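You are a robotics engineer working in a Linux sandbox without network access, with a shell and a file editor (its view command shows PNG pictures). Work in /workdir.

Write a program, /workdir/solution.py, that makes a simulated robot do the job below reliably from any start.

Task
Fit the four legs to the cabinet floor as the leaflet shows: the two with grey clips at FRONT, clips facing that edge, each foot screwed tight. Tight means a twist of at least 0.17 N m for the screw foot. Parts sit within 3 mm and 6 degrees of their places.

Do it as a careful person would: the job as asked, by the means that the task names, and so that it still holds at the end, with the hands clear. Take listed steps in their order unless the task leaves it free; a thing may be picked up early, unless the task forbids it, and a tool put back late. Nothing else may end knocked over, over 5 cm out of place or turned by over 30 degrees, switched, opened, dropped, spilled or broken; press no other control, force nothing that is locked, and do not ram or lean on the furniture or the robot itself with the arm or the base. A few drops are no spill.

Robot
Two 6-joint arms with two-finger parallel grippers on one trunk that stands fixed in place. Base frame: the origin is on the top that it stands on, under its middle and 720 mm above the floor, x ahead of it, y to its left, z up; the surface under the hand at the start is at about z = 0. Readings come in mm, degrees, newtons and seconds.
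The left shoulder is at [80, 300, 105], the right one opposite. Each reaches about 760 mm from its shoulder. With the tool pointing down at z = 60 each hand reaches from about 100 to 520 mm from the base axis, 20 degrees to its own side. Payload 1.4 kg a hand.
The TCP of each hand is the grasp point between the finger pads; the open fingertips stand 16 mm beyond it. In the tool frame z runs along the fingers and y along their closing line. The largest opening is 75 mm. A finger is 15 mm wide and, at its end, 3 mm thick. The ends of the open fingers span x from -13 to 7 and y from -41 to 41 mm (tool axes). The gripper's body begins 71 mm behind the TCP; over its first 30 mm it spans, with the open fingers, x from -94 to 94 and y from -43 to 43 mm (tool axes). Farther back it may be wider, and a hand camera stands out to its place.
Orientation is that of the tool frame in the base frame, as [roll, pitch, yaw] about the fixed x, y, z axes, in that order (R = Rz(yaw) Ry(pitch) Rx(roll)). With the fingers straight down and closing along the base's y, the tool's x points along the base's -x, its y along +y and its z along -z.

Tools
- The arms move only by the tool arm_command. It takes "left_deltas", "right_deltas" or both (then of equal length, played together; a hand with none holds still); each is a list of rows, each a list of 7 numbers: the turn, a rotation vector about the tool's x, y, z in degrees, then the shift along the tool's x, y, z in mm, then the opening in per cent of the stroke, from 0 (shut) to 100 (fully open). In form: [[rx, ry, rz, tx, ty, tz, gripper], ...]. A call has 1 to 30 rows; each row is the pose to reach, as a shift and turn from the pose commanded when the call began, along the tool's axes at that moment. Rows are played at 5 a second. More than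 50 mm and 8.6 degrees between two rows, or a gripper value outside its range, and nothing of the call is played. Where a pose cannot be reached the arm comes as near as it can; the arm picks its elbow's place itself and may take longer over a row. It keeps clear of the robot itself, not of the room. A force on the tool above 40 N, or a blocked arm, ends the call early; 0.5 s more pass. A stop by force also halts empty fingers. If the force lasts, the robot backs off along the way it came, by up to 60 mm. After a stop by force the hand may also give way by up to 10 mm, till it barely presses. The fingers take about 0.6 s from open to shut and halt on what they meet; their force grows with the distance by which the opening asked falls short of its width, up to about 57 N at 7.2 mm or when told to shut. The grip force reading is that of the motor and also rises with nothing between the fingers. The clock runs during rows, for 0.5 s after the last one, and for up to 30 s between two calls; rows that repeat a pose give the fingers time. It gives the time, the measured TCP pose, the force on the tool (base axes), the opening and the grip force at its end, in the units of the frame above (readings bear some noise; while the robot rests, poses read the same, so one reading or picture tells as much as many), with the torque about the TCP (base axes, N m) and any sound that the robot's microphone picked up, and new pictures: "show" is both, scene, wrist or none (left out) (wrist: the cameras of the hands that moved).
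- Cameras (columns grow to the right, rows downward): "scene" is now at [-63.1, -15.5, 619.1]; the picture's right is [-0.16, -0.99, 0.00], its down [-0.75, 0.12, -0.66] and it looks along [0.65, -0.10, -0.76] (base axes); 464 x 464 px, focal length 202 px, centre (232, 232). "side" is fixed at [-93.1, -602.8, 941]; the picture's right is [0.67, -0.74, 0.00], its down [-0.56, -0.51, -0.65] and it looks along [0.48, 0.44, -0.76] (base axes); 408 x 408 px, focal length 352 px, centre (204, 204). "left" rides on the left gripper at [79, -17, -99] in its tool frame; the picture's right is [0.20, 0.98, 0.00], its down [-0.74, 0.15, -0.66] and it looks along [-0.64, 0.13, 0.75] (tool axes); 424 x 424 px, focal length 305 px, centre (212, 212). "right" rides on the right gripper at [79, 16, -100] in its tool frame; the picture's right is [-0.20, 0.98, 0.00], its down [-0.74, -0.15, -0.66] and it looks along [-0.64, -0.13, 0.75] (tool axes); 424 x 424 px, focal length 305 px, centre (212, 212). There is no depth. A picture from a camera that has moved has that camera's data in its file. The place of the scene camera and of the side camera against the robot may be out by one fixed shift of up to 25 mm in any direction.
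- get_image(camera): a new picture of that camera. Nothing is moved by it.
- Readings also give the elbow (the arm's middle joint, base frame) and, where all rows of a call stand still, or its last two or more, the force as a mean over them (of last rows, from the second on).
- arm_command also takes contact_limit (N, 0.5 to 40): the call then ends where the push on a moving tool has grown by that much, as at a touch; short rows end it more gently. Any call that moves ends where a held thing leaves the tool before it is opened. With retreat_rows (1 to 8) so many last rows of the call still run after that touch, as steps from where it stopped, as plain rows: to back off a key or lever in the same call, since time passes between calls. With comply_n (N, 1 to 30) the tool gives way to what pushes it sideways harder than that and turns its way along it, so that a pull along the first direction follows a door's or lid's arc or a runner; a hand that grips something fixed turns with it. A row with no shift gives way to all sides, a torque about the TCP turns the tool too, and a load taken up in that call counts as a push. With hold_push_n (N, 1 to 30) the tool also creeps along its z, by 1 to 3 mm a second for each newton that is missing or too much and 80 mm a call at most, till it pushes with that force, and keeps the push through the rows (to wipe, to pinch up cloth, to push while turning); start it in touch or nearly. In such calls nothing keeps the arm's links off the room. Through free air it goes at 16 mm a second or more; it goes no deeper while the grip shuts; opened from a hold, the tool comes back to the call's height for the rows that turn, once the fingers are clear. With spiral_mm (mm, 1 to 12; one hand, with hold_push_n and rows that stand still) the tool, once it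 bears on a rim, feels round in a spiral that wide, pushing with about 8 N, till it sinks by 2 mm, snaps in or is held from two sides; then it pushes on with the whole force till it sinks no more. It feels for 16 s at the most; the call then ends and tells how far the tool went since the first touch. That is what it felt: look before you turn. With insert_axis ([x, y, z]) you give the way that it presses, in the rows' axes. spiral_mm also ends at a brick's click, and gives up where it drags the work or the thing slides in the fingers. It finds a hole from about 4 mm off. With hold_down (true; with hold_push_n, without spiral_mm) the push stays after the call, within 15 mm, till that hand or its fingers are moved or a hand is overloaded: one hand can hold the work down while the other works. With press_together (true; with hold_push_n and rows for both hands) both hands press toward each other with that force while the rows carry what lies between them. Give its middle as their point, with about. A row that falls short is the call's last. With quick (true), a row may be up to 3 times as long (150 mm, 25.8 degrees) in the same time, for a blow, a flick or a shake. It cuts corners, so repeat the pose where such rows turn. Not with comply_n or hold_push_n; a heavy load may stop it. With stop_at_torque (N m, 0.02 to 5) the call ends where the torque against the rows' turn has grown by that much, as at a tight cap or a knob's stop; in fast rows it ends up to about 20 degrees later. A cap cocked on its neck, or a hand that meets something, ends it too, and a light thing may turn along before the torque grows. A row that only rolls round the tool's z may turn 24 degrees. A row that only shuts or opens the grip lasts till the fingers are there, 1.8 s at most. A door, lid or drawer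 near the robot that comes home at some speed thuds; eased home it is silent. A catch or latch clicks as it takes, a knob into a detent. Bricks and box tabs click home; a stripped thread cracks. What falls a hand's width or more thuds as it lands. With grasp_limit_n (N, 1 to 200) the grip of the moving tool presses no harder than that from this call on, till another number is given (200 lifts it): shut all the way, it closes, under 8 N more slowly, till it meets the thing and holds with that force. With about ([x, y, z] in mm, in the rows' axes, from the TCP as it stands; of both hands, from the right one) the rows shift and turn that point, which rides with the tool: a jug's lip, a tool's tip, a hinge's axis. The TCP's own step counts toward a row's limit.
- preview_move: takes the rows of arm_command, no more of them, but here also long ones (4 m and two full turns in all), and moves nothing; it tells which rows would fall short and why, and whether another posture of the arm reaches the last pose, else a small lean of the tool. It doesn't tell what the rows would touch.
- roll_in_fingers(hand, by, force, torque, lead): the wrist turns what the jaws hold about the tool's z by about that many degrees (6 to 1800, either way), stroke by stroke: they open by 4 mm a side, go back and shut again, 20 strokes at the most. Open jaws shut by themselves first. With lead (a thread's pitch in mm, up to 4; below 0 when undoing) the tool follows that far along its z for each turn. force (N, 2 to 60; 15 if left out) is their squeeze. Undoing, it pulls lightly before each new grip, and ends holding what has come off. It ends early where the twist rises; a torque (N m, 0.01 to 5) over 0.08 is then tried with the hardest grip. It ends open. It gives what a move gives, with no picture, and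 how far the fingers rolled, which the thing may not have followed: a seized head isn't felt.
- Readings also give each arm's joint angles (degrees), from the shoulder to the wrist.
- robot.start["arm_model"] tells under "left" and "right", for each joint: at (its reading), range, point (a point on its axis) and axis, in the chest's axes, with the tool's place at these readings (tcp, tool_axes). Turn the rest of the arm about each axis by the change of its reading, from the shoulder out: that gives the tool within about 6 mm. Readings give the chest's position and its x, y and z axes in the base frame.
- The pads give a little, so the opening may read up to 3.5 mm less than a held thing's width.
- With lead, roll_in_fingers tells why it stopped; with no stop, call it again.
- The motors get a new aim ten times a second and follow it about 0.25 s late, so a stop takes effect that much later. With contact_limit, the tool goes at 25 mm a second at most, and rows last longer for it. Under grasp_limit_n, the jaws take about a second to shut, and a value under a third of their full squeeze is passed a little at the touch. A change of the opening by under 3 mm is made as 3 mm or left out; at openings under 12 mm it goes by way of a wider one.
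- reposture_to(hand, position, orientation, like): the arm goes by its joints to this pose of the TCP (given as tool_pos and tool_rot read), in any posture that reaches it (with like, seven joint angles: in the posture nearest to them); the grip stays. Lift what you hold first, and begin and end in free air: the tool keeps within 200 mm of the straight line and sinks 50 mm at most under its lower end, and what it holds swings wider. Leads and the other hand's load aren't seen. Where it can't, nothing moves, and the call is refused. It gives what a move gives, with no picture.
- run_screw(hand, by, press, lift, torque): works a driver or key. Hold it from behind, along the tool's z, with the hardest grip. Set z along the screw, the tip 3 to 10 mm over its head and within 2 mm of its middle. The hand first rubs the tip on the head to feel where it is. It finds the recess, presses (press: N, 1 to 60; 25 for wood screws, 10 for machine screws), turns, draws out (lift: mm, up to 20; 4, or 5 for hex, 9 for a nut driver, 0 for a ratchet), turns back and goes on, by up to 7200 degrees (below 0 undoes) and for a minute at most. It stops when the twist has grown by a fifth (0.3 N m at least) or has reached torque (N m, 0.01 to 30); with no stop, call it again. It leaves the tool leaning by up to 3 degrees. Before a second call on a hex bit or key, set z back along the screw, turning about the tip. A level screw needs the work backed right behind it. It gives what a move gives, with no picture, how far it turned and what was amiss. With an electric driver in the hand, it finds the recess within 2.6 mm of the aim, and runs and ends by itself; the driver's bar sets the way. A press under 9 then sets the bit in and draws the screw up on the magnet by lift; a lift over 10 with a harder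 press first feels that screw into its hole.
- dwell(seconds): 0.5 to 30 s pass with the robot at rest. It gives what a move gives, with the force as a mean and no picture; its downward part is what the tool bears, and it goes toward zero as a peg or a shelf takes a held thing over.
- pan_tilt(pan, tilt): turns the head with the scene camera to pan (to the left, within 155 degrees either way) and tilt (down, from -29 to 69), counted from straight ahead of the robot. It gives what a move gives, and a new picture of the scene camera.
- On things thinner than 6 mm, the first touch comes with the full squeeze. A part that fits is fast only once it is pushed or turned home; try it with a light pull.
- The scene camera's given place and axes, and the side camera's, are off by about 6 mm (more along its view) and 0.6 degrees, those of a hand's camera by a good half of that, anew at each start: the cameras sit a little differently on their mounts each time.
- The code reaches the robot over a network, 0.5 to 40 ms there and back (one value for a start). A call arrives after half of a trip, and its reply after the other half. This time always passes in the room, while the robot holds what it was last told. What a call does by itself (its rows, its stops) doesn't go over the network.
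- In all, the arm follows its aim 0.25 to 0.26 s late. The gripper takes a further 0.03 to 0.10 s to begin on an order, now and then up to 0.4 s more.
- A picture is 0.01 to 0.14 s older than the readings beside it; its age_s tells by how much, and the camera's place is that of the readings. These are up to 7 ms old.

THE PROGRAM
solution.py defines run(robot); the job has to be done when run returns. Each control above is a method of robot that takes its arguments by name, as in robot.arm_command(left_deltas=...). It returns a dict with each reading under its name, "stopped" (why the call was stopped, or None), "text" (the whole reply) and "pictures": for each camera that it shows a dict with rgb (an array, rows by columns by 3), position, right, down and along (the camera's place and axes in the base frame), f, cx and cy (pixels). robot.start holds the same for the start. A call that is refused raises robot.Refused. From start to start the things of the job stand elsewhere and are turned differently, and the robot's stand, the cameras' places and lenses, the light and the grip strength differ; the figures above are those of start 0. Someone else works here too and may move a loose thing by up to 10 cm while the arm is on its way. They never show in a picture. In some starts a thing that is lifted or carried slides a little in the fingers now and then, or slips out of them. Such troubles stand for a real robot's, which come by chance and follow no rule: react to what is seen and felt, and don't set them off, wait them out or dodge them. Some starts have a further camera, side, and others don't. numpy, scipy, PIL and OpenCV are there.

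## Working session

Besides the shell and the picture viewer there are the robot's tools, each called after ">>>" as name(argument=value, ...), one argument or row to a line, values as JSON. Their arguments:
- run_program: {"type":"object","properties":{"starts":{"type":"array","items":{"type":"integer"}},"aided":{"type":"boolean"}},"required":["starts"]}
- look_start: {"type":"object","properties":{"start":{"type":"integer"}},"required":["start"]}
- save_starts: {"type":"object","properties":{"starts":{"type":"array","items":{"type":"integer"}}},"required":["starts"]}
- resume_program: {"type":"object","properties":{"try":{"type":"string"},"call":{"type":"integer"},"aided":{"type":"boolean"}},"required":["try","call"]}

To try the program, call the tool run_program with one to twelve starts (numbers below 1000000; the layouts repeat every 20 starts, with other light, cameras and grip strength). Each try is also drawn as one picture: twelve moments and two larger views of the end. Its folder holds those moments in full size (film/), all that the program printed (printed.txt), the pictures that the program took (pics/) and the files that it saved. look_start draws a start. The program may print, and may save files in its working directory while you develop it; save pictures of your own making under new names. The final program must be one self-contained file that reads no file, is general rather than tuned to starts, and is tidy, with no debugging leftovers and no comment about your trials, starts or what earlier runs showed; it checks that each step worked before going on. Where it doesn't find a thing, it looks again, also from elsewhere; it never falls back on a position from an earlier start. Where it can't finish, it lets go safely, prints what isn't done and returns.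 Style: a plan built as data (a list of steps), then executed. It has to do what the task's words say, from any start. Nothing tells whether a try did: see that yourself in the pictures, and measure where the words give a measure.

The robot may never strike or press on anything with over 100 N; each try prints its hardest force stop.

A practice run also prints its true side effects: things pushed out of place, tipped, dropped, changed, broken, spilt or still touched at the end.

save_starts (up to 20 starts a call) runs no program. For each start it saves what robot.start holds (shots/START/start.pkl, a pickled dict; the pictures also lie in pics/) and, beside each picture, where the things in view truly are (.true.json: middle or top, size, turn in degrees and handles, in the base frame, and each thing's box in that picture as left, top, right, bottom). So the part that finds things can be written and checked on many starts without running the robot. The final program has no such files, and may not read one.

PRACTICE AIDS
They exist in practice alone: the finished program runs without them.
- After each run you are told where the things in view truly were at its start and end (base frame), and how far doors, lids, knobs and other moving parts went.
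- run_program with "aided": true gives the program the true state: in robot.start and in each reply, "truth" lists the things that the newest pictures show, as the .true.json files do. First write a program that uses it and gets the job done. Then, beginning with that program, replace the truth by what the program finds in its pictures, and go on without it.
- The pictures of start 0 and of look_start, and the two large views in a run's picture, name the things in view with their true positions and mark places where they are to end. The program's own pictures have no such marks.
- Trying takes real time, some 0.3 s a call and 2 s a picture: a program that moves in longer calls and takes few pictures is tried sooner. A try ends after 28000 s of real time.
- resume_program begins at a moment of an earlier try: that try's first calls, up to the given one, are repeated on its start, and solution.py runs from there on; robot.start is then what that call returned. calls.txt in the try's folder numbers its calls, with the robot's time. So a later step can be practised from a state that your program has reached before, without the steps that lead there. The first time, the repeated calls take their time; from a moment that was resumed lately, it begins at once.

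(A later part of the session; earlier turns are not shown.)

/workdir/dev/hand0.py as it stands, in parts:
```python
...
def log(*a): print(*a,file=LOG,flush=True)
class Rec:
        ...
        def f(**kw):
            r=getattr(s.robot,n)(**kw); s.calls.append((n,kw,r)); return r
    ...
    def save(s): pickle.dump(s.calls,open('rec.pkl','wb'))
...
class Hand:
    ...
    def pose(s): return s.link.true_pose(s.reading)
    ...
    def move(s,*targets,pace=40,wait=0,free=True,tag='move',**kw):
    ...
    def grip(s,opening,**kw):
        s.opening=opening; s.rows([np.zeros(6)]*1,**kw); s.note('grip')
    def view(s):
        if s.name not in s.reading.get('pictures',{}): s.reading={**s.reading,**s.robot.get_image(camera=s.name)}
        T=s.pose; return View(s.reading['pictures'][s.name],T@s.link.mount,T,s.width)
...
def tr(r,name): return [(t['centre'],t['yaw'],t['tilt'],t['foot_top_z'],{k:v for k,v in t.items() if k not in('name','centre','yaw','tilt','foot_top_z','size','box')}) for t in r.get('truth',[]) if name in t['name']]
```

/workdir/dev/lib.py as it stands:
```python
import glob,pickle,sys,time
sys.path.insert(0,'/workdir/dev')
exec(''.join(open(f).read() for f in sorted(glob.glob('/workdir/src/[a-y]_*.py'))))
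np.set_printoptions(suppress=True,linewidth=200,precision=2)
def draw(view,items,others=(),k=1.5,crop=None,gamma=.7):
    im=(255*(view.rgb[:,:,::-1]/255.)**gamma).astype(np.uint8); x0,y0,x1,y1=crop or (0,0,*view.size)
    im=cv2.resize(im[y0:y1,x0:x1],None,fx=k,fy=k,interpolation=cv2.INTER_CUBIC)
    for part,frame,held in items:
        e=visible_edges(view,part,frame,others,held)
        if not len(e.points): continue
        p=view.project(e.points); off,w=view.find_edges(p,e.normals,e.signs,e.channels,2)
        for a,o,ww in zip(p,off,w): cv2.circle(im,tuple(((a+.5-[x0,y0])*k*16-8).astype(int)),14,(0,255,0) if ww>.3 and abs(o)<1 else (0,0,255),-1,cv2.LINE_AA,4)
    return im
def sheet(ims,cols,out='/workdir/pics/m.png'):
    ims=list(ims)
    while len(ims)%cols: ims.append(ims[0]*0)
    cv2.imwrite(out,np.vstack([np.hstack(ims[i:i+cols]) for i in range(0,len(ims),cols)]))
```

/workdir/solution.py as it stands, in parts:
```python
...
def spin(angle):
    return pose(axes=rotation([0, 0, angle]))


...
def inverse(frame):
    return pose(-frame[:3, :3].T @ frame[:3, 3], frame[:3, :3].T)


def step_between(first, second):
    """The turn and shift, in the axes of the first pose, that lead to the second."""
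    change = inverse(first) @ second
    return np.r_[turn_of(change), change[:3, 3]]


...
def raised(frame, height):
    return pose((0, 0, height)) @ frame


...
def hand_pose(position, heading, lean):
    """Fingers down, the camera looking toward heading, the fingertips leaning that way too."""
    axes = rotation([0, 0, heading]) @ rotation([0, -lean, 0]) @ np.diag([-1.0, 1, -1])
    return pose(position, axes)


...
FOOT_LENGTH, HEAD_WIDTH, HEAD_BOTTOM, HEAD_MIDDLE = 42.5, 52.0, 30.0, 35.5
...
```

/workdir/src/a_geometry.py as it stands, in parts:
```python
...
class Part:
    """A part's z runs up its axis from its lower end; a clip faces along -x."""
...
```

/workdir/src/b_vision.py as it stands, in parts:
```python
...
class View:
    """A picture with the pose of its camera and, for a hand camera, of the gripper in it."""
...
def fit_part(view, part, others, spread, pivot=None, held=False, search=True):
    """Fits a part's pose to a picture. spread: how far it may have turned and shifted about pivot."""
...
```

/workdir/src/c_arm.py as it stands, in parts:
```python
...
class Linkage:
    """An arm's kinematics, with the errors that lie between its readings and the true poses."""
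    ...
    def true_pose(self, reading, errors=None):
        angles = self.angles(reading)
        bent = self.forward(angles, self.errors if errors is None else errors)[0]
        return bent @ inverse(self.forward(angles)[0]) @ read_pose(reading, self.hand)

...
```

```bash
cd /workdir; D=$(ls -d runs/* | tail -1); echo $D; cut -c1-260 $D/log.txt
```

```text
runs/004_start0
1 cal t 1.9 at [ 227.9 -140.6  177.8] err [0.51 0.3  0.63] [-1.01  1.38  0.06] F [0.0, 0.5, 0.5] [-0.02, -0.01, 0.03] w 74.9 0.0  
2 cal t 3.9 at [ 274.  -174.1  161.9] err [-0.73 -0.33 -0.79] [ 0.84 -2.08  0.31] F [1.3, 0.9, 0.3] [-0.03, 0.0, -0.02] w 74.9 0.0  
3 cal t 5.6 at [ 245.6 -140.8  153.7] err [ 0.44 -0.1   0.38] [-0.    0.56  0.54] F [-0.1, -1.5, -0.8] [-0.02, 0.02, 0.04] w 74.9 0.0  
4 cal t 8.0 at [191.3 -88.5 177.9] err [ 0.01  0.1  -0.02] [-0.21 -0.1   0.16] F [-0.2, 0.7, 0.1] [0.02, 0.0, 0.02] w 74.9 0.1  
5 cal t 9.7 at [ 201.1 -133.   170.7] err [-0.51  0.16 -0.69] [ 0.35 -0.3  -0.42] F [-0.7, 0.3, 0.4] [-0.01, 0.01, 0.02] w 74.9 0.0  
cal 0.95 465
cal 0.96 471
cal 0.97 410
cal 0.96 458
cal 0.97 475
cal [0.5  0.6  0.8  0.54 0.4 ] [ 0.05 -0.01 -0.65 -1.21  0.24 -0.93 -0.62 -0.76  0.02 -7.5   0.9  -2.68]
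6 move t 13.3 at [ 270.41 -257.59  152.04] err [ 0.36 -0.22  0.37] [ 0.41 -0.59 -0.96] F [0.3, 0.0, 0.1] [0.0, -0.02, -0.02] w 74.9 0.0  
leg 0.9243522964039649 151 [-0.14 -0.32  0.55  0.13  1.26  0.48]
7 move t 15.0 at [ 270.78 -254.75   79.98] err [0.01 0.07 0.08] [0.65 1.   1.5 ] F [0.2, 1.2, 0.9] [0.02, 0.02, -0.01] w 74.9 0.0  
8 fine t 15.9 at [ 269.84 -255.29   77.94] err [-0.02  0.16 -0.02] [-0.29  0.45 -0.54] F [0.4, 0.3, -0.1] [-0.02, 0.03, 0.03] w 74.9 0.0  
9 fine t 16.9 at [ 269.72 -255.29   77.94] err [-0.02  0.16 -0.02] [-0.4   0.46 -0.54] F [0.9, 0.1, 0.4] [-0.01, 0.02, -0.01] w 74.9 0.1  
10 fine t 17.8 at [ 270.19 -256.11   79.01] err [-0.02 -0.15 -0.15] [ 0.06 -0.36  0.53] F [0.2, -0.1, 0.0] [-0.01, 0.0, 0.02] w 74.9 0.0  
11 grip t 19.1 at [ 270.61 -256.12   78.81]  F [0.0, -0.1, 0.0] [0.02, 0.02, -0.02] w 35.5 52.6  
[([345.0, 108.0, 57.0], -90.0, 0, [12.0, 102.0], {}), ([265.0, -256.0, 57.0], -89.0, 1, [12.0, 102.0], {})]
12 move t 20.7 at [ 271.08 -256.41  153.08] err [ 0.03 -0.41  0.08] [ 0.47 -0.28 -0.73] F [-0.1, 1.0, -1.0] [-0.07, -0.04, -0.03] w 35.5 52.8  
[([345.0, 108.0, 57.0], -90.0, 0, [12.0, 102.0], {}), ([267.0, -257.0, 132.0], -89.0, 1, [86.0, 177.0], {})]
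13 move t 22.2 at [250.56 -95.54 150.32] err [0.07 0.21 0.34] [-0.28  0.    0.99] F [-1.3, 0.2, -0.5] [0.0, 0.0, -0.04] w 35.5 53.3  
[([345.0, 108.0, 57.0], -90.0, 0, [12.0, 102.0], {}), ([246.0, -96.0, 129.0], -90.0, 1, [84.0, 175.0], {})]
held 0.7799825582418356 185 [-0.82 -1.15  0.38  1.24 -1.45  1.37] world [250.72 -96.37  85.36] [-0.74 -0.95  0.72]
panel 0.970276008492569 471 [ 0.02 -0.08 -0.05  0.36  0.14  0.08]
14 move t 23.9 at [ 250.35 -165.62  123.47] err [-0.33  0.13 -0.68] [-0.58 -0.6  -0.48] F [0.6, 0.3, -0.4] [0.0, -0.04, 0.01] w 35.5 53.0  
[([345.0, 108.0, 57.0], -90.0, 0, [12.0, 102.0], {}), ([246.0, -166.0, 103.0], -91.0, 1, [57.0, 148.0], {})]
held 0.7786045982724145 168 [-0.36 -1.49 -0.33  0.12 -0.6   1.67] world [ 249.39 -166.56   60.2 ] [-0.7  -1.36 -1.01]
panel 0.9588477366255144 243 [ 0.04 -0.1   0.12 -0.42  0.88  0.26]
15 fine t 25.2 at [ 252.14 -163.51  117.98] err [ 0.06 -0.16  0.18] [0.23 0.45 0.47] F [0.2, 1.1, -0.6] [0.02, 0.0, 0.03] w 35.5 52.8  
16 fine t 26.2 at [ 252.34 -164.12  117.98] err [ 0.06 -0.16  0.18] [ 0.44 -0.16  0.48] F [-0.4, 0.3, -0.7] [-0.03, 0.0, -0.03] w 35.5 52.7  
17 down 18 t 27.3 at [ 251.94 -164.45  114.57] err [ 0.03 -0.06  0.18] [ 0.03 -0.49  0.07] F [-0.3, 0.8, 0.8] [0.02, 0.0, 0.04] w 35.5 52.8  
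18 down 15 t 28.4 at [ 252.39 -164.25  111.6 ] err [ 0.   -0.28  0.16] [ 0.48 -0.29  0.09] F [0.4, 0.6, 0.0] [0.0, 0.0, -0.01] w 35.5 53.0  
19 down 12 t 29.6 at [ 252.58 -164.78  108.8 ] err [-0.   -0.29  0.15] [ 0.67 -0.82  0.3 ] F [0.1, -1.1, -0.4] [-0.03, 0.01, 0.01] w 35.5 52.3  
[([345.0, 108.0, 57.0], -90.0, 0, [12.0, 102.0], {}), ([247.0, -165.0, 88.0], -90.0, 2, [42.0, 134.0], {})]
20 down 8 t 30.7 at [ 252.35 -164.59  105.11] err [ 0.03 -0.38  0.25] [ 0.44 -0.62  0.61] F [2.0, 0.3, -0.8] [0.0, -0.02, 0.03] w 35.5 53.0  
21 down 4 t 31.8 at [ 252.75 -165.01  101.22] err [ 0.03 -0.38  0.16] [ 0.84 -1.05  0.71] F [0.5, 0.2, 0.0] [-0.02, -0.03, -0.02] w 35.5 52.8  
22 down 0 t 32.9 at [ 252.18 -164.82   98.93] err [ 0.18 -0.54  0.28] [ 0.27 -0.85  2.42] F [-1.0, -0.7, 7.1] [-0.1, -0.05, -0.02] w 35.5 52.7  
[([345.0, 108.0, 57.0], -90.0, 0, [12.0, 102.0], {}), ([247.0, -165.0, 78.0], -90.0, 2, [33.0, 124.0], {})]
23 down -3 t 34.1 at [ 251.8  -164.41   98.24] err [ 0.21 -0.63  0.38] [-0.11 -0.44  4.73] F [-1.3, -1.3, 17.0] [-0.17, -0.1, 0.0] w 35.5 52.7  
24 down -6 t 35.2 at [ 251.24 -164.72   96.43] err [ 0.21 -0.63  0.38] [-0.67 -0.76  5.93] F [-2.1, -0.8, 19.1] [-0.25, -0.12, -0.04] w 35.5 52.7  
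25 down -9 t 36.3 at [ 250.68 -165.34   94.61] err [ 0.15 -0.44  0.28] [-1.23 -1.38  7.1 ] F [-3.0, -1.9, 24.4] [-0.28, -0.12, -0.04] w 35.5 52.4  
26 down -12 t 37.5 at [ 249.51 -165.24   93.19] err [ 0.24 -0.41  0.41] [-2.4  -1.28  8.68] F [-4.1, -2.7, 29.9] [-0.24, -0.12, -0.05] w 35.5 52.7  
[([346.0, 108.0, 57.0], -90.0, 0, [12.0, 102.0], {}), ([246.0, -165.0, 78.0], -90.0, 1, [32.0, 123.0], {})]
27 relax t 38.2 at [ 250.99 -164.4    97.74] err [ 0.5  -0.89  0.06] [1.48 0.84 4.55] F [-1.7, -0.5, 13.8] [-0.08, -0.09, -0.04] w 35.5 52.8  
28 pull t 39.3 at [ 251.02 -164.41  101.05] err [ 0.03 -0.1   0.  ] [ 0.03 -0.    0.31] F [0.2, -0.1, -0.4] [0.0, 0.0, -0.01] w 35.5 53.0  
29 relax t 40.0 at [ 251.01 -164.39  101.05] err [0. 0. 0.] [-0.    0.02  0.  ] F [0.0, -0.1, -0.5] [-0.01, 0.0, -0.03] w 35.5 53.0  
30 grip t 41.0 at [ 251.02 -164.51  100.95]  F [0.4, -0.6, 0.0] [0.0, 0.01, 0.02] w 74.9 0.2  
31 move t 41.9 at [ 250.99 -165.1   150.86] err [ 0.09  0.03 -0.07] [-0.03 -0.59 -0.09] F [-0.6, -0.8, -1.7] [0.03, -0.02, 0.0] w 74.9 0.1  
[([346.0, 108.0, 57.0], -90.0, 0, [12.0, 102.0], {}), ([246.0, -165.0, 78.0], -90.0, 0, [33.0, 123.0], {})]
32 move t 43.6 at [ 385.12 -256.9   152.75] err [-0.    0.    0.01] [ 0.12  0.1  -0.25] F [0.1, 1.0, -0.4] [-0.02, -0.02, 0.0] w 74.9 0.0  
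leg 0.9206325113773346 128 [-0.16 -0.27 -0.17  0.31  0.09  1.97]
33 move t 45.5 at [ 385.69 -256.36   81.32] err [-0.    0.    0.21] [0.38 0.56 1.35] F [-0.1, 0.9, 0.7] [0.0, -0.02, -0.02] w 74.9 0.1  
34 fine t 46.4 at [ 384.73 -257.41   79.78] err [-0.03  0.1   0.  ] [-0.58 -0.49 -0.19] F [0.6, 0.8, -0.8] [0.0, 0.0, -0.02] w 74.9 0.1  
35 fine t 47.4 at [ 385.02 -256.68   79.58] err [-0.07  0.19  0.1 ] [-0.28  0.23 -0.39] F [-0.5, 0.6, 0.2] [0.0, -0.01, -0.02] w 74.9 0.1  
36 fine t 48.3 at [ 385.32 -256.49   79.52] err [ 0.07 -0.19 -0.09] [ 0.02  0.42 -0.45] F [-1.1, -0.8, -0.7] [0.02, -0.02, 0.01] w 74.9 0.1  
37 grip t 49.4 at [ 385.94 -256.18   79.53]  F [0.2, -0.6, 0.4] [0.01, 0.01, 0.0] w 30.7 56.5  
[([425.0, 108.0, 57.0], -90.0, 0, [12.0, 102.0], {}), ([385.0, -257.0, 57.0], -90.0, 0, [12.0, 102.0], {})]
38 move t 50.9 at [ 385.75 -255.99  155.32] err [ 0.22 -0.35 -0.16] [-0.19  0.19  0.79] F [-0.1, -0.8, -1.1] [0.0, -0.02, -0.02] w 30.7 57.5  
[([425.0, 108.0, 57.0], -90.0, 0, [12.0, 102.0], {}), ([386.0, -256.0, 133.0], -90.0, 0, [88.0, 178.0], {})]
39 move t 52.5 at [401.68 -93.4  148.18] err [ 0.11 -0.27  0.3 ] [ 0.74  1.04 -0.38] F [0.1, -1.2, -2.1] [-0.02, -0.03, 0.03] w 30.7 56.5  
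[([425.0, 108.0, 57.0], -90.0, 0, [12.0, 102.0], {}), ([402.0, -93.0, 126.0], -89.0, 0, [81.0, 171.0], {})]
held 0.7233818901909721 120 [ 0.4  -2.15  0.2   0.39  0.38  2.62] world [401.43 -93.45  85.24] [ 0.52 -2.42  0.49]
panel 0.9854651162790697 344 [-0.    0.03  0.03  0.65  0.04  1.69]
40 move t 54.4 at [ 402.89 -166.47  120.89] err [-0.35  0.45 -0.43] [-0.02 -2.08 -0.98] F [0.2, -0.1, -0.3] [0.0, -0.01, -0.04] w 30.7 57.0  
[([425.0, 108.0, 57.0], -90.0, 0, [12.0, 102.0], {}), ([402.0, -168.0, 98.0], -90.0, 3, [52.0, 145.0], {})]
held 0.7472542884737946 86 [-0.74  3.73 -0.24 -1.95 -0.37 -2.98] world [ 397.51 -167.81   55.09] [-1.07  4.18 -0.68]
panel 0.9938650306748467 163 [-0.02 -0.08  0.11  0.19  1.2   1.87]
41 fine t 56.0 at [ 400.17 -162.75  121.82] err [0.14 0.04 0.21] [-0.49  0.89 -0.09] F [-0.4, 0.6, -0.6] [0.01, 0.02, 0.0] w 30.7 57.0  
42 fine t 56.9 at [ 400.77 -163.55  122.05] err [0.14 0.04 0.21] [0.11 0.08 0.14] F [0.2, 0.3, -0.1] [0.02, 0.02, -0.02] w 30.7 56.7  
43 down 18 t 58.0 at [ 399.65 -163.87  119.13] err [0.1  0.13 0.21] [-1.01 -0.24  0.22] F [0.7, 0.6, -0.5] [-0.06, 0.02, -0.01] w 30.7 56.5  
44 down 15 t 59.2 at [ 399.81 -163.18  116.53] err [0.13 0.04 0.31] [-0.85  0.46  0.62] F [-0.2, -0.8, 0.4] [-0.03, 0.0, -0.04] w 30.7 57.1  
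45 down 12 t 60.3 at [ 399.28 -164.    113.71] err [-0.02  0.2   0.28] [-1.38 -0.36  0.8 ] F [-0.2, 0.4, 0.3] [-0.01, 0.01, 0.0] w 30.7 56.5  
[([425.0, 108.0, 57.0], -90.0, 0, [12.0, 102.0], {}), ([399.0, -165.0, 91.0], -89.0, 1, [46.0, 137.0], {})]
46 down 8 t 61.4 at [ 399.28 -163.73  109.41] err [0.01 0.1  0.28] [-1.38 -0.09  0.5 ] F [0.3, -0.2, 0.3] [-0.02, 0.0, 0.0] w 30.7 56.8  
47 down 4 t 62.6 at [ 399.28 -163.85  105.11] err [-0.08  0.07  0.25] [-1.38 -0.22  0.21] F [0.2, -0.2, -0.2] [0.0, 0.04, -0.01] w 30.7 56.8  
48 down 0 t 63.7 at [ 399.24 -163.88  102.51] err [-0.04 -0.03  0.25] [-1.42 -0.24  1.61] F [0.3, 0.2, 0.1] [0.0, 0.02, -0.01] w 30.7 56.5  
[([425.0, 108.0, 57.0], -90.0, 0, [12.0, 102.0], {}), ([399.0, -165.0, 80.0], -89.0, 1, [35.0, 126.0], {})]
49 down -3 t 64.8 at [ 399.2  -163.57  100.22] err [-0.08  0.07  0.35] [-1.46  0.06  2.31] F [0.4, -0.6, 5.2] [-0.06, 0.09, 0.0] w 30.7 57.3  
50 down -6 t 66.0 at [ 399.11 -163.97   99.43] err [-0.   -0.12  0.15] [-1.55 -0.34  4.52] F [-0.2, 0.1, 10.6] [-0.09, 0.17, -0.02] w 30.7 57.4  
51 down -9 t 67.1 at [ 398.83 -163.58   98.64] err [ 0.03 -0.21  0.15] [-1.83  0.05  6.74] F [-1.3, -0.9, 16.2] [-0.12, 0.24, -0.03] w 30.7 57.0  
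52 down -12 t 68.2 at [ 399.05 -163.79   98.17] err [ 0.06 -0.31  0.15] [-1.61 -0.15  9.26] F [-2.2, -1.3, 20.3] [-0.12, 0.34, -0.03] w 30.7 56.8  
[([425.0, 108.0, 57.0], -90.0, 0, [12.0, 102.0], {}), ([399.0, -165.0, 78.0], -89.0, 2, [32.0, 124.0], {})]
53 relax t 68.9 at [ 398.8  -163.58  100.1 ] err [ 0.1  -0.28  0.  ] [-0.25  0.21  1.93] F [-0.9, -0.7, 2.1] [0.01, 0.02, 0.0] w 30.7 57.1  
54 pull t 70.1 at [ 398.95 -163.35  102.52] err [-0.15 -0.16  0.04] [ 0.15  0.23 -0.58] F [0.9, -1.5, -0.3] [-0.04, -0.02, -0.02] w 30.7 57.2  
55 relax t 70.8 at [ 398.94 -163.35  102.62] err [0. 0. 0.] [-0.   0.   0.1] F [0.2, -0.2, -1.8] [-0.02, -0.01, 0.04] w 30.7 57.4  
56 grip t 71.7 at [ 399.02 -162.11  103.53]  F [0.0, 0.1, 0.9] [-0.01, -0.03, -0.02] w 74.6 0.0  
57 move t 72.7 at [ 397.7  -161.48  153.19] err [-0.   0.   0.1] [-1.31  0.63 -0.34] F [-0.6, -0.9, -0.7] [-0.02, -0.01, 0.0] w 74.6 0.1  
[([425.0, 108.0, 57.0], -90.0, 0, [12.0, 102.0], {}), ([400.0, -165.0, 78.0], -90.0, 0, [33.0, 123.0], {})]
```

```bash
cd /workdir/dev; cat >> lib.py <<'E'
def load(D,h=None):
    calls=pickle.load(open(D+'/rec.pkl','rb'))
    if h is None: return calls
    L=Linkage(calls[0][2],h); L.__dict__.update(pickle.load(open(D+'/link.pkl','rb'))); return calls,L
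def hview(r,L):
    T=L.true_pose(r); return View(r['pictures'][L.hand],T@L.mount,T,r[L.hand+'_width'])
E
cat > t2.py <<'E'
from lib import *
calls,L=load('../runs/004_start0','right'); panel=Part('panel',pose((325,-75,0))); ims=[]
for i,kind,p in((13,'clip leg',(250.5,-96,84.5)),(14,'clip leg',(250.5,-166,58)),(39,'plain leg',(402,-93,81)),(40,'plain leg',(402,-168,53))):
    v=hview(calls[i][2],L); leg=Part(kind,pose(p)); f=fit_part(v,leg,[panel],[3,3,3,2,2,2],leg.pose@pose((0,0,66)),held=True)
    ims.append(draw(v,[(leg,f.pose,True)],[panel],2.6,(120,40,300,330),.5))
sheet(ims,4)
E
python3 t2.py
```

```text
(no output)
```

View /workdir/pics/m.png

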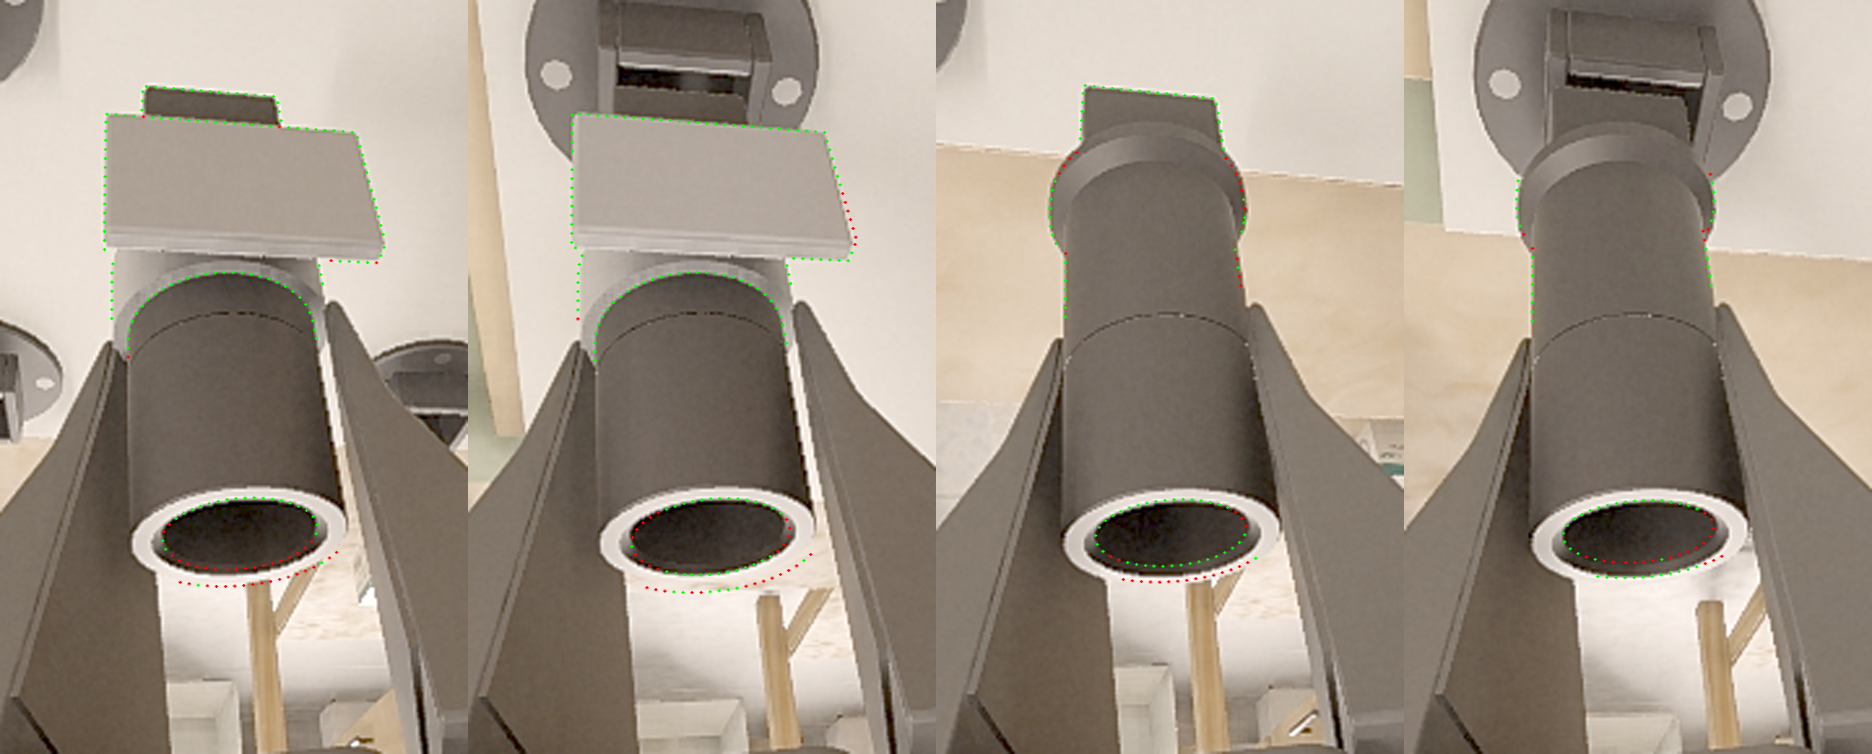

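```bash
cd /workdir; cat > dev/ex4.py <<'E'
def run(robot):
    robot=Rec(robot)
    try: go(robot)
    finally: robot.save()
def go(robot):
    st=pickle.load(open('/workdir/shots/0/start.pkl','rb'))
    L=Linkage(st,'right'); L.__dict__.update(pickle.load(open('/workdir/runs/004_start0/link.pkl','rb'))); pickle.dump(L.__dict__,open('link.pkl','wb'))
    h=Hand(robot,'right',L); panel=Part('panel',pose((325,-75,0)))
    leg=Part('plain leg',pose((400,-165,33)))
    T=leg.pose@hand_pose((0,0,70),20,17)
    h.move(T,wait=1); h.grip(0); T=h.pose
    for z in (2,4,6,9):
        h.move(raised(T,z),free=False,wait=2,tag=f'pull {z}',show='wrist' if z==9 else 'none')
    log(tr(h.reading,'plain'))
    h.move(raised(T,-3),free=False,wait=2); h.move(T,free=False); h.grip(100); h.move(raised(T,60))
    foot=Part('foot',pose((260,-330,12))); G=hand_pose((0,0,HEAD_MIDDLE),20,15)@pose((5,0,2))
    h.move(raised(foot.pose@G,115)); h.move(raised(foot.pose@G,50),show='wrist',wait=1)
    f=fit_part(h.view(),foot,[panel],[.3,.3,.1,4,4,.7]); log('foot',f.support,f.count,step_between(foot.pose,f.pose))
    T=foot.pose@G; h.move(T,pace=25,wait=1); h.move(T,wait=1); h.grip(0,show='wrist')
    hold=inverse(h.pose)@foot.pose
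    h.move(raised(h.pose,30),raised(h.pose,125),free=False,show='wrist'); log(tr(h.reading,'foot'))
    mouth=pose((250,-165,123))
    h.move(raised(pose((30,70,0))@mouth,10)@inverse(hold),show='wrist',wait=1); log(tr(h.reading,'foot'))
    h.move(raised(mouth,6)@inverse(hold),wait=1); h.move(raised(mouth,4)@inverse(hold),wait=1,show='wrist'); log(tr(h.reading,'foot'))
    for z in (0,-4,-8,-12,-16,-20,-24,-28,-32):
        h.move(raised(mouth,z)@inverse(hold),wait=2,free=False,tag=f'down {z}')
        if h.reading['right_ft_force'][2]>8: break
    h.move(raised(mouth,z)@inverse(hold),wait=1,free=False,show='both'); log(tr(h.reading,'foot'))
    for a in (-20,-40,-60,-80,-100):
        h.move(*[raised(mouth,z)@spin(b)@inverse(hold) for b in(a+13.3,a+6.7,a)],wait=2,free=False,tag=f'turn {a}',show='wrist'); log(tr(h.reading,'foot'))
E
cat src/[a-c]_*.py dev/hand0.py dev/ex4.py > solution.py
```

```text
(no output)
```

>>> resume_program(
  try="runs/004_start0",
  call=57,
  aided=true,
)

```text
start 0: the program ran to its end; ended at 109 s after 29 calls; force stops 0; side effects: legs foot4 is still touched; picture: runs/005_start0/film.png
truly, at the start (base frame, mm): plinth clip leg middle [345.0, 108.0, 57.0], turned -90.0 degrees; plinth clip leg middle [265.0, -257.0, 57.0], turned -90.0 degrees; plain leg middle [425.0, 108.0, 57.0], turned -90.0 degrees; plain leg middle [385.0, -257.0, 57.0], turned -90.0 degrees; screw foot middle [420.0, 186.0, 33.0], turned -90.0 degrees; screw foot middle [400.0, -330.0, 33.0], turned -90.0 degrees; screw foot middle [389.0, 255.0, 33.0], turned -90.0 degrees; screw foot middle [260.0, -330.0, 33.0], turned -90.0 degrees; leg leaflet middle [589.0, -454.0, 133.0], turned -87.0 degrees; cabinet floor panel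 middle [325.0, -75.0, 32.0], turned -90.0 degrees; leg kit board middle [325.0, -40.0, 13.0], turned -90.0 degrees; vice jaw middle [414.0, 640.0, 93.0], slid to -2.0 (shut -2.0, open 55.0); worktop end piece middle [720.0, 450.0, 194.0], turned 0.0 degrees; vice handle middle [293.0, 640.0, 57.0], turned to 0.0 degrees (shut 0.0, open 4900.0); orange t-shirt middle [77.0, -597.0, 44.0], its own corners (two of the hem, then the upper outer ends) [[-17.0, -605.0, 3.0], [87.0, -579.0, 2.0], [-4.0, -726.0, 12.0], [8.0, -538.0, 1.0]], the middle of its top edge [187.0, -629.0, 5.0], 12% lying open
truly, at the end (base frame, mm): plinth clip leg middle [346.0, 108.0, 57.0], turned -90.0 degrees; plinth clip leg middle [246.0, -166.0, 78.0], turned -91.0 degrees; plain leg middle [425.0, 108.0, 57.0], turned -90.0 degrees; plain leg middle [401.0, -165.0, 78.0], turned -90.0 degrees; screw foot middle [420.0, 186.0, 33.0], turned -90.0 degrees; screw foot middle [400.0, -330.0, 33.0], turned -90.0 degrees; screw foot middle [389.0, 255.0, 33.0], turned -90.0 degrees; screw foot middle [250.0, -167.0, 135.0], turned 172.0 degrees; cabinet floor panel middle [325.0, -75.0, 32.0], turned -90.0 degrees; leg kit board middle [325.0, -40.0, 13.0], turned -90.0 degrees; vice jaw middle [414.0, 640.0, 93.0], slid to -2.0 (shut -2.0, open 55.0); worktop end piece middle [720.0, 450.0, 194.0], turned 0.0 degrees; vice handle middle [293.0, 640.0, 57.0], turned to 0.0 degrees (shut 0.0, open 4900.0); leg leaflet middle [589.0, -454.0, 133.0], turned -87.0 degrees
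truly, parts that move: vice jaw slides from -2 (shut) to 55 (open) mm: -2 at the start, -2 to -2 on the way, -2 at the end; vice handle turns from 0 (shut) to 4900 (open) degrees: 0 at the start, 0 to 0 on the way, 0 at the end
```

```bash
cd /workdir; D=$(ls -d runs/* | tail -1); echo $D; cut -c1-260 $D/log.txt | sed 's/(\[[0-9.]*, \(-330\|186\|255\|108\).0, [35][37].0\], -90.0, 0, \[12.0, [0-9.]*\], {})//g'; tail -3 $D/printed.txt
```

```text
runs/005_start0
1 move t 73.8 at [ 399.73 -166.1   104.05] err [ 0.   -0.1  -0.03] [-0.27 -1.1   1.05] F [0.3, 0.2, 0.4] [-0.01, 0.0, 0.02] w 74.6 0.1  
2 grip t 74.9 at [ 399.83 -165.7   103.02]  F [0.3, -0.6, -0.1] [0.01, -0.01, 0.03] w 30.7 56.7  
3 pull 2 t 76.1 at [ 400.1  -166.43  104.61] err [ 0.06  0.12 -0.07] [ 0.27 -0.73 -0.41] F [-1.5, 0.3, 0.0] [0.03, -0.01, 0.02] w 30.7 56.7  
4 pull 4 t 77.2 at [ 400.14 -166.5   106.82] err [ 0.06  0.12 -0.07] [ 0.31 -0.8  -0.21] F [-0.8, 0.2, -0.8] [-0.02, 0.0, 0.01] w 30.7 57.0  
5 pull 6 t 78.3 at [ 400.21 -166.39  108.32] err [ 0.06  0.12 -0.07] [ 0.38 -0.69 -0.7 ] F [0.1, -0.1, -1.1] [0.02, 0.03, 0.03] w 30.7 56.7  
6 pull 9 t 79.5 at [ 400.23 -166.47  111.72] err [ 0.06  0.12 -0.07] [ 0.4  -0.77 -0.3 ] F [-0.8, 0.0, -1.4] [-0.01, 0.03, 0.01] w 30.7 57.1  
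[, ([401.0, -165.0, 86.0], -90.0, 0, [41.0, 131.0], {})]
7 move t 80.6 at [ 399.94 -166.43  102.92] err [ 0.06  0.12 -0.07] [ 0.11 -0.73  2.9 ] F [-0.2, 0.2, 6.5] [-0.06, 0.02, 0.03] w 30.7 57.1  
8 move t 81.3 at [ 400.02 -166.23  103.21] err [ 0.06  0.12 -0.07] [ 0.19 -0.53  0.19] F [-1.4, -0.1, -0.1] [0.02, 0.01, 0.02] w 30.7 57.4  
9 grip t 82.4 at [ 401.12 -166.34  103.34]  F [-0.2, -0.4, -0.5] [-0.01, -0.01, 0.02] w 74.9 0.0  
10 move t 83.4 at [ 399.65 -165.81  163.18] err [-0.21  0.03 -0.16] [-0.18 -0.11  0.16] F [-0.8, -0.7, -0.9] [0.02, 0.0, -0.02] w 74.9 0.0  
11 move t 85.1 at [ 257.74 -331.89  158.44] err [-0.31 -0.38 -0.13] [ 1.79 -0.41 -0.84] F [1.0, -0.4, 0.8] [0.01, 0.03, -0.02] w 74.9 0.3  
12 move t 86.2 at [ 252.5  -330.3    94.48] err [-0.    0.16  0.39] [-3.45  1.17  0.2 ] F [0.8, 0.2, 0.4] [-0.03, -0.01, -0.02] w 74.9 0.0  
foot 0.6287558237711589 80 [ 0.01 -0.08 -0.    0.73  0.99  1.13]
13 move t 87.7 at [ 256.69 -331.8    43.83] err [ 0.32  0.15 -0.03] [ 0.74 -0.32 -0.44] F [-0.3, -0.2, -0.2] [-0.03, 0.02, 0.05] w 74.9 0.1  
14 move t 88.6 at [ 255.99 -331.16   43.65] err [ 0.2  -0.1   0.12] [ 0.04  0.31 -0.63] F [-0.1, -0.8, 0.0] [0.02, 0.01, -0.03] w 74.9 0.0  
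15 grip t 90.1 at [ 255.99 -331.38   43.65]  F [-1.2, -0.3, -0.6] [0.03, 0.01, 0.0] w 50.4 57.2  
16 move t 91.4 at [ 256.3  -331.01  167.75] err [ 0.  -0.  -0.2] [ 0.32  0.37 -0.91] F [-0.4, 0.7, -1.0] [-0.03, 0.01, 0.03] w 50.4 56.3  
[, , , ([262.0, -331.0, 157.0], -90.0, 0, [136.0, 179.0], {})]
17 move t 93.3 at [273.84 -96.25 165.97] err [ 0.36 -0.06  0.49] [-2.15  0.13  1.32] F [-1.0, -0.6, -1.0] [-0.01, 0.01, 0.03] w 50.4 57.1  
[, , , ([279.0, -95.0, 157.0], -89.0, 0, [135.0, 178.0], {})]
18 move t 94.5 at [ 248.66 -166.94  161.56] err [-0.52 -0.32 -0.3 ] [ 2.67 -0.56  0.91] F [-0.3, -0.1, -0.4] [0.01, 0.03, 0.0] w 50.4 56.6  
19 move t 95.4 at [ 244.92 -167.15  158.07] err [-0.15  0.12 -0.27] [-1.07 -0.77 -0.58] F [-0.2, -1.0, -1.1] [0.01, -0.02, 0.04] w 50.4 57.1  
[, , , ([250.0, -166.0, 149.0], -90.0, 0, [128.0, 171.0], {})]
20 down 0 t 96.6 at [ 245.51 -167.38  154.1 ] err [-0.28  0.18 -0.4 ] [-0.47 -1.   -0.56] F [0.1, -0.3, -0.2] [0.0, -0.01, -0.01] w 50.4 56.5  
21 down -4 t 97.7 at [ 245.08 -167.09  150.7 ] err [-0.16  0.12 -0.27] [-0.91 -0.71  0.05] F [0.1, 0.9, -0.1] [-0.01, -0.05, 0.0] w 50.4 56.7  
22 down -8 t 98.8 at [ 245.09 -166.1   145.7 ] err [ 0.06  0.09 -0.22] [-0.9   0.28 -0.95] F [0.4, -0.4, 0.3] [0.02, 0.0, 0.02] w 50.4 56.8  
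23 down -12 t 100.0 at [ 244.41 -166.3   144.64] err [ 0.22 -0.07 -0.19] [-1.58  0.07  1.99] F [0.7, -0.2, 9.2] [-0.05, 0.07, 0.0] w 50.4 57.5  
24 move t 100.9 at [ 244.5  -166.2   144.65] err [ 0.25 -0.16 -0.19] [-1.48  0.18  1.99] F [0.0, -0.9, 8.6] [-0.08, 0.03, 0.0] w 50.4 56.5  
[, , , ([250.0, -166.0, 136.0], -90.0, 0, [115.0, 158.0], {})]
25 turn -20 t 102.4 at [ 244.98 -165.21  144.66] err [ 0.42 -0.1   0.77] [-0.77 -0.29  2.01] F [-0.2, -1.1, 7.3] [-0.12, 0.0, 0.01] w 50.4 56.8  
[, , , ([251.0, -166.0, 136.0], -109.0, 0, [115.0, 157.0], {})]
26 turn -40 t 104.0 at [ 245.54 -162.69  144.41] err [ 0.38 -0.09  0.37] [-0.5   0.79  1.76] F [-0.8, 0.1, 6.8] [-0.08, -0.05, 0.01] w 50.4 56.7  
[, , , ([251.0, -166.0, 136.0], -130.0, 0, [114.0, 157.0], {})]
27 turn -60 t 105.5 at [ 246.32 -161.31  144.41] err [ 0.27 -0.15  0.38] [-0.48  0.9   1.76] F [-0.3, -0.9, 6.7] [-0.11, -0.05, 0.03] w 50.4 57.1  
[, , , ([251.0, -166.0, 136.0], -150.0, 0, [114.0, 157.0], {})]
28 turn -80 t 107.0 at [ 247.48 -160.63  144.19] err [ 0.28 -0.18  0.47] [-0.46  0.66  1.54] F [-0.5, 0.3, 6.4] [-0.08, 0.0, 0.0] w 50.4 57.3  
[, , , ([251.0, -166.0, 136.0], -169.0, 0, [114.0, 157.0], {})]
out of reach -0.913473837000879 [ 34.34  -4.53 104.03  88.91 102.75 116.  ]
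29 turn -100 t 108.6 at [ 248.41 -161.12  143.76] err [ 0.57 -0.7   1.26] [-0.94 -0.32  1.11] F [0.1, 1.3, 16.3] [-0.2, 0.05, 0.03] w 50.4 57.1  
[, , , ([250.0, -167.0, 135.0], 172.0, 1, [114.0, 157.0], {})]
```

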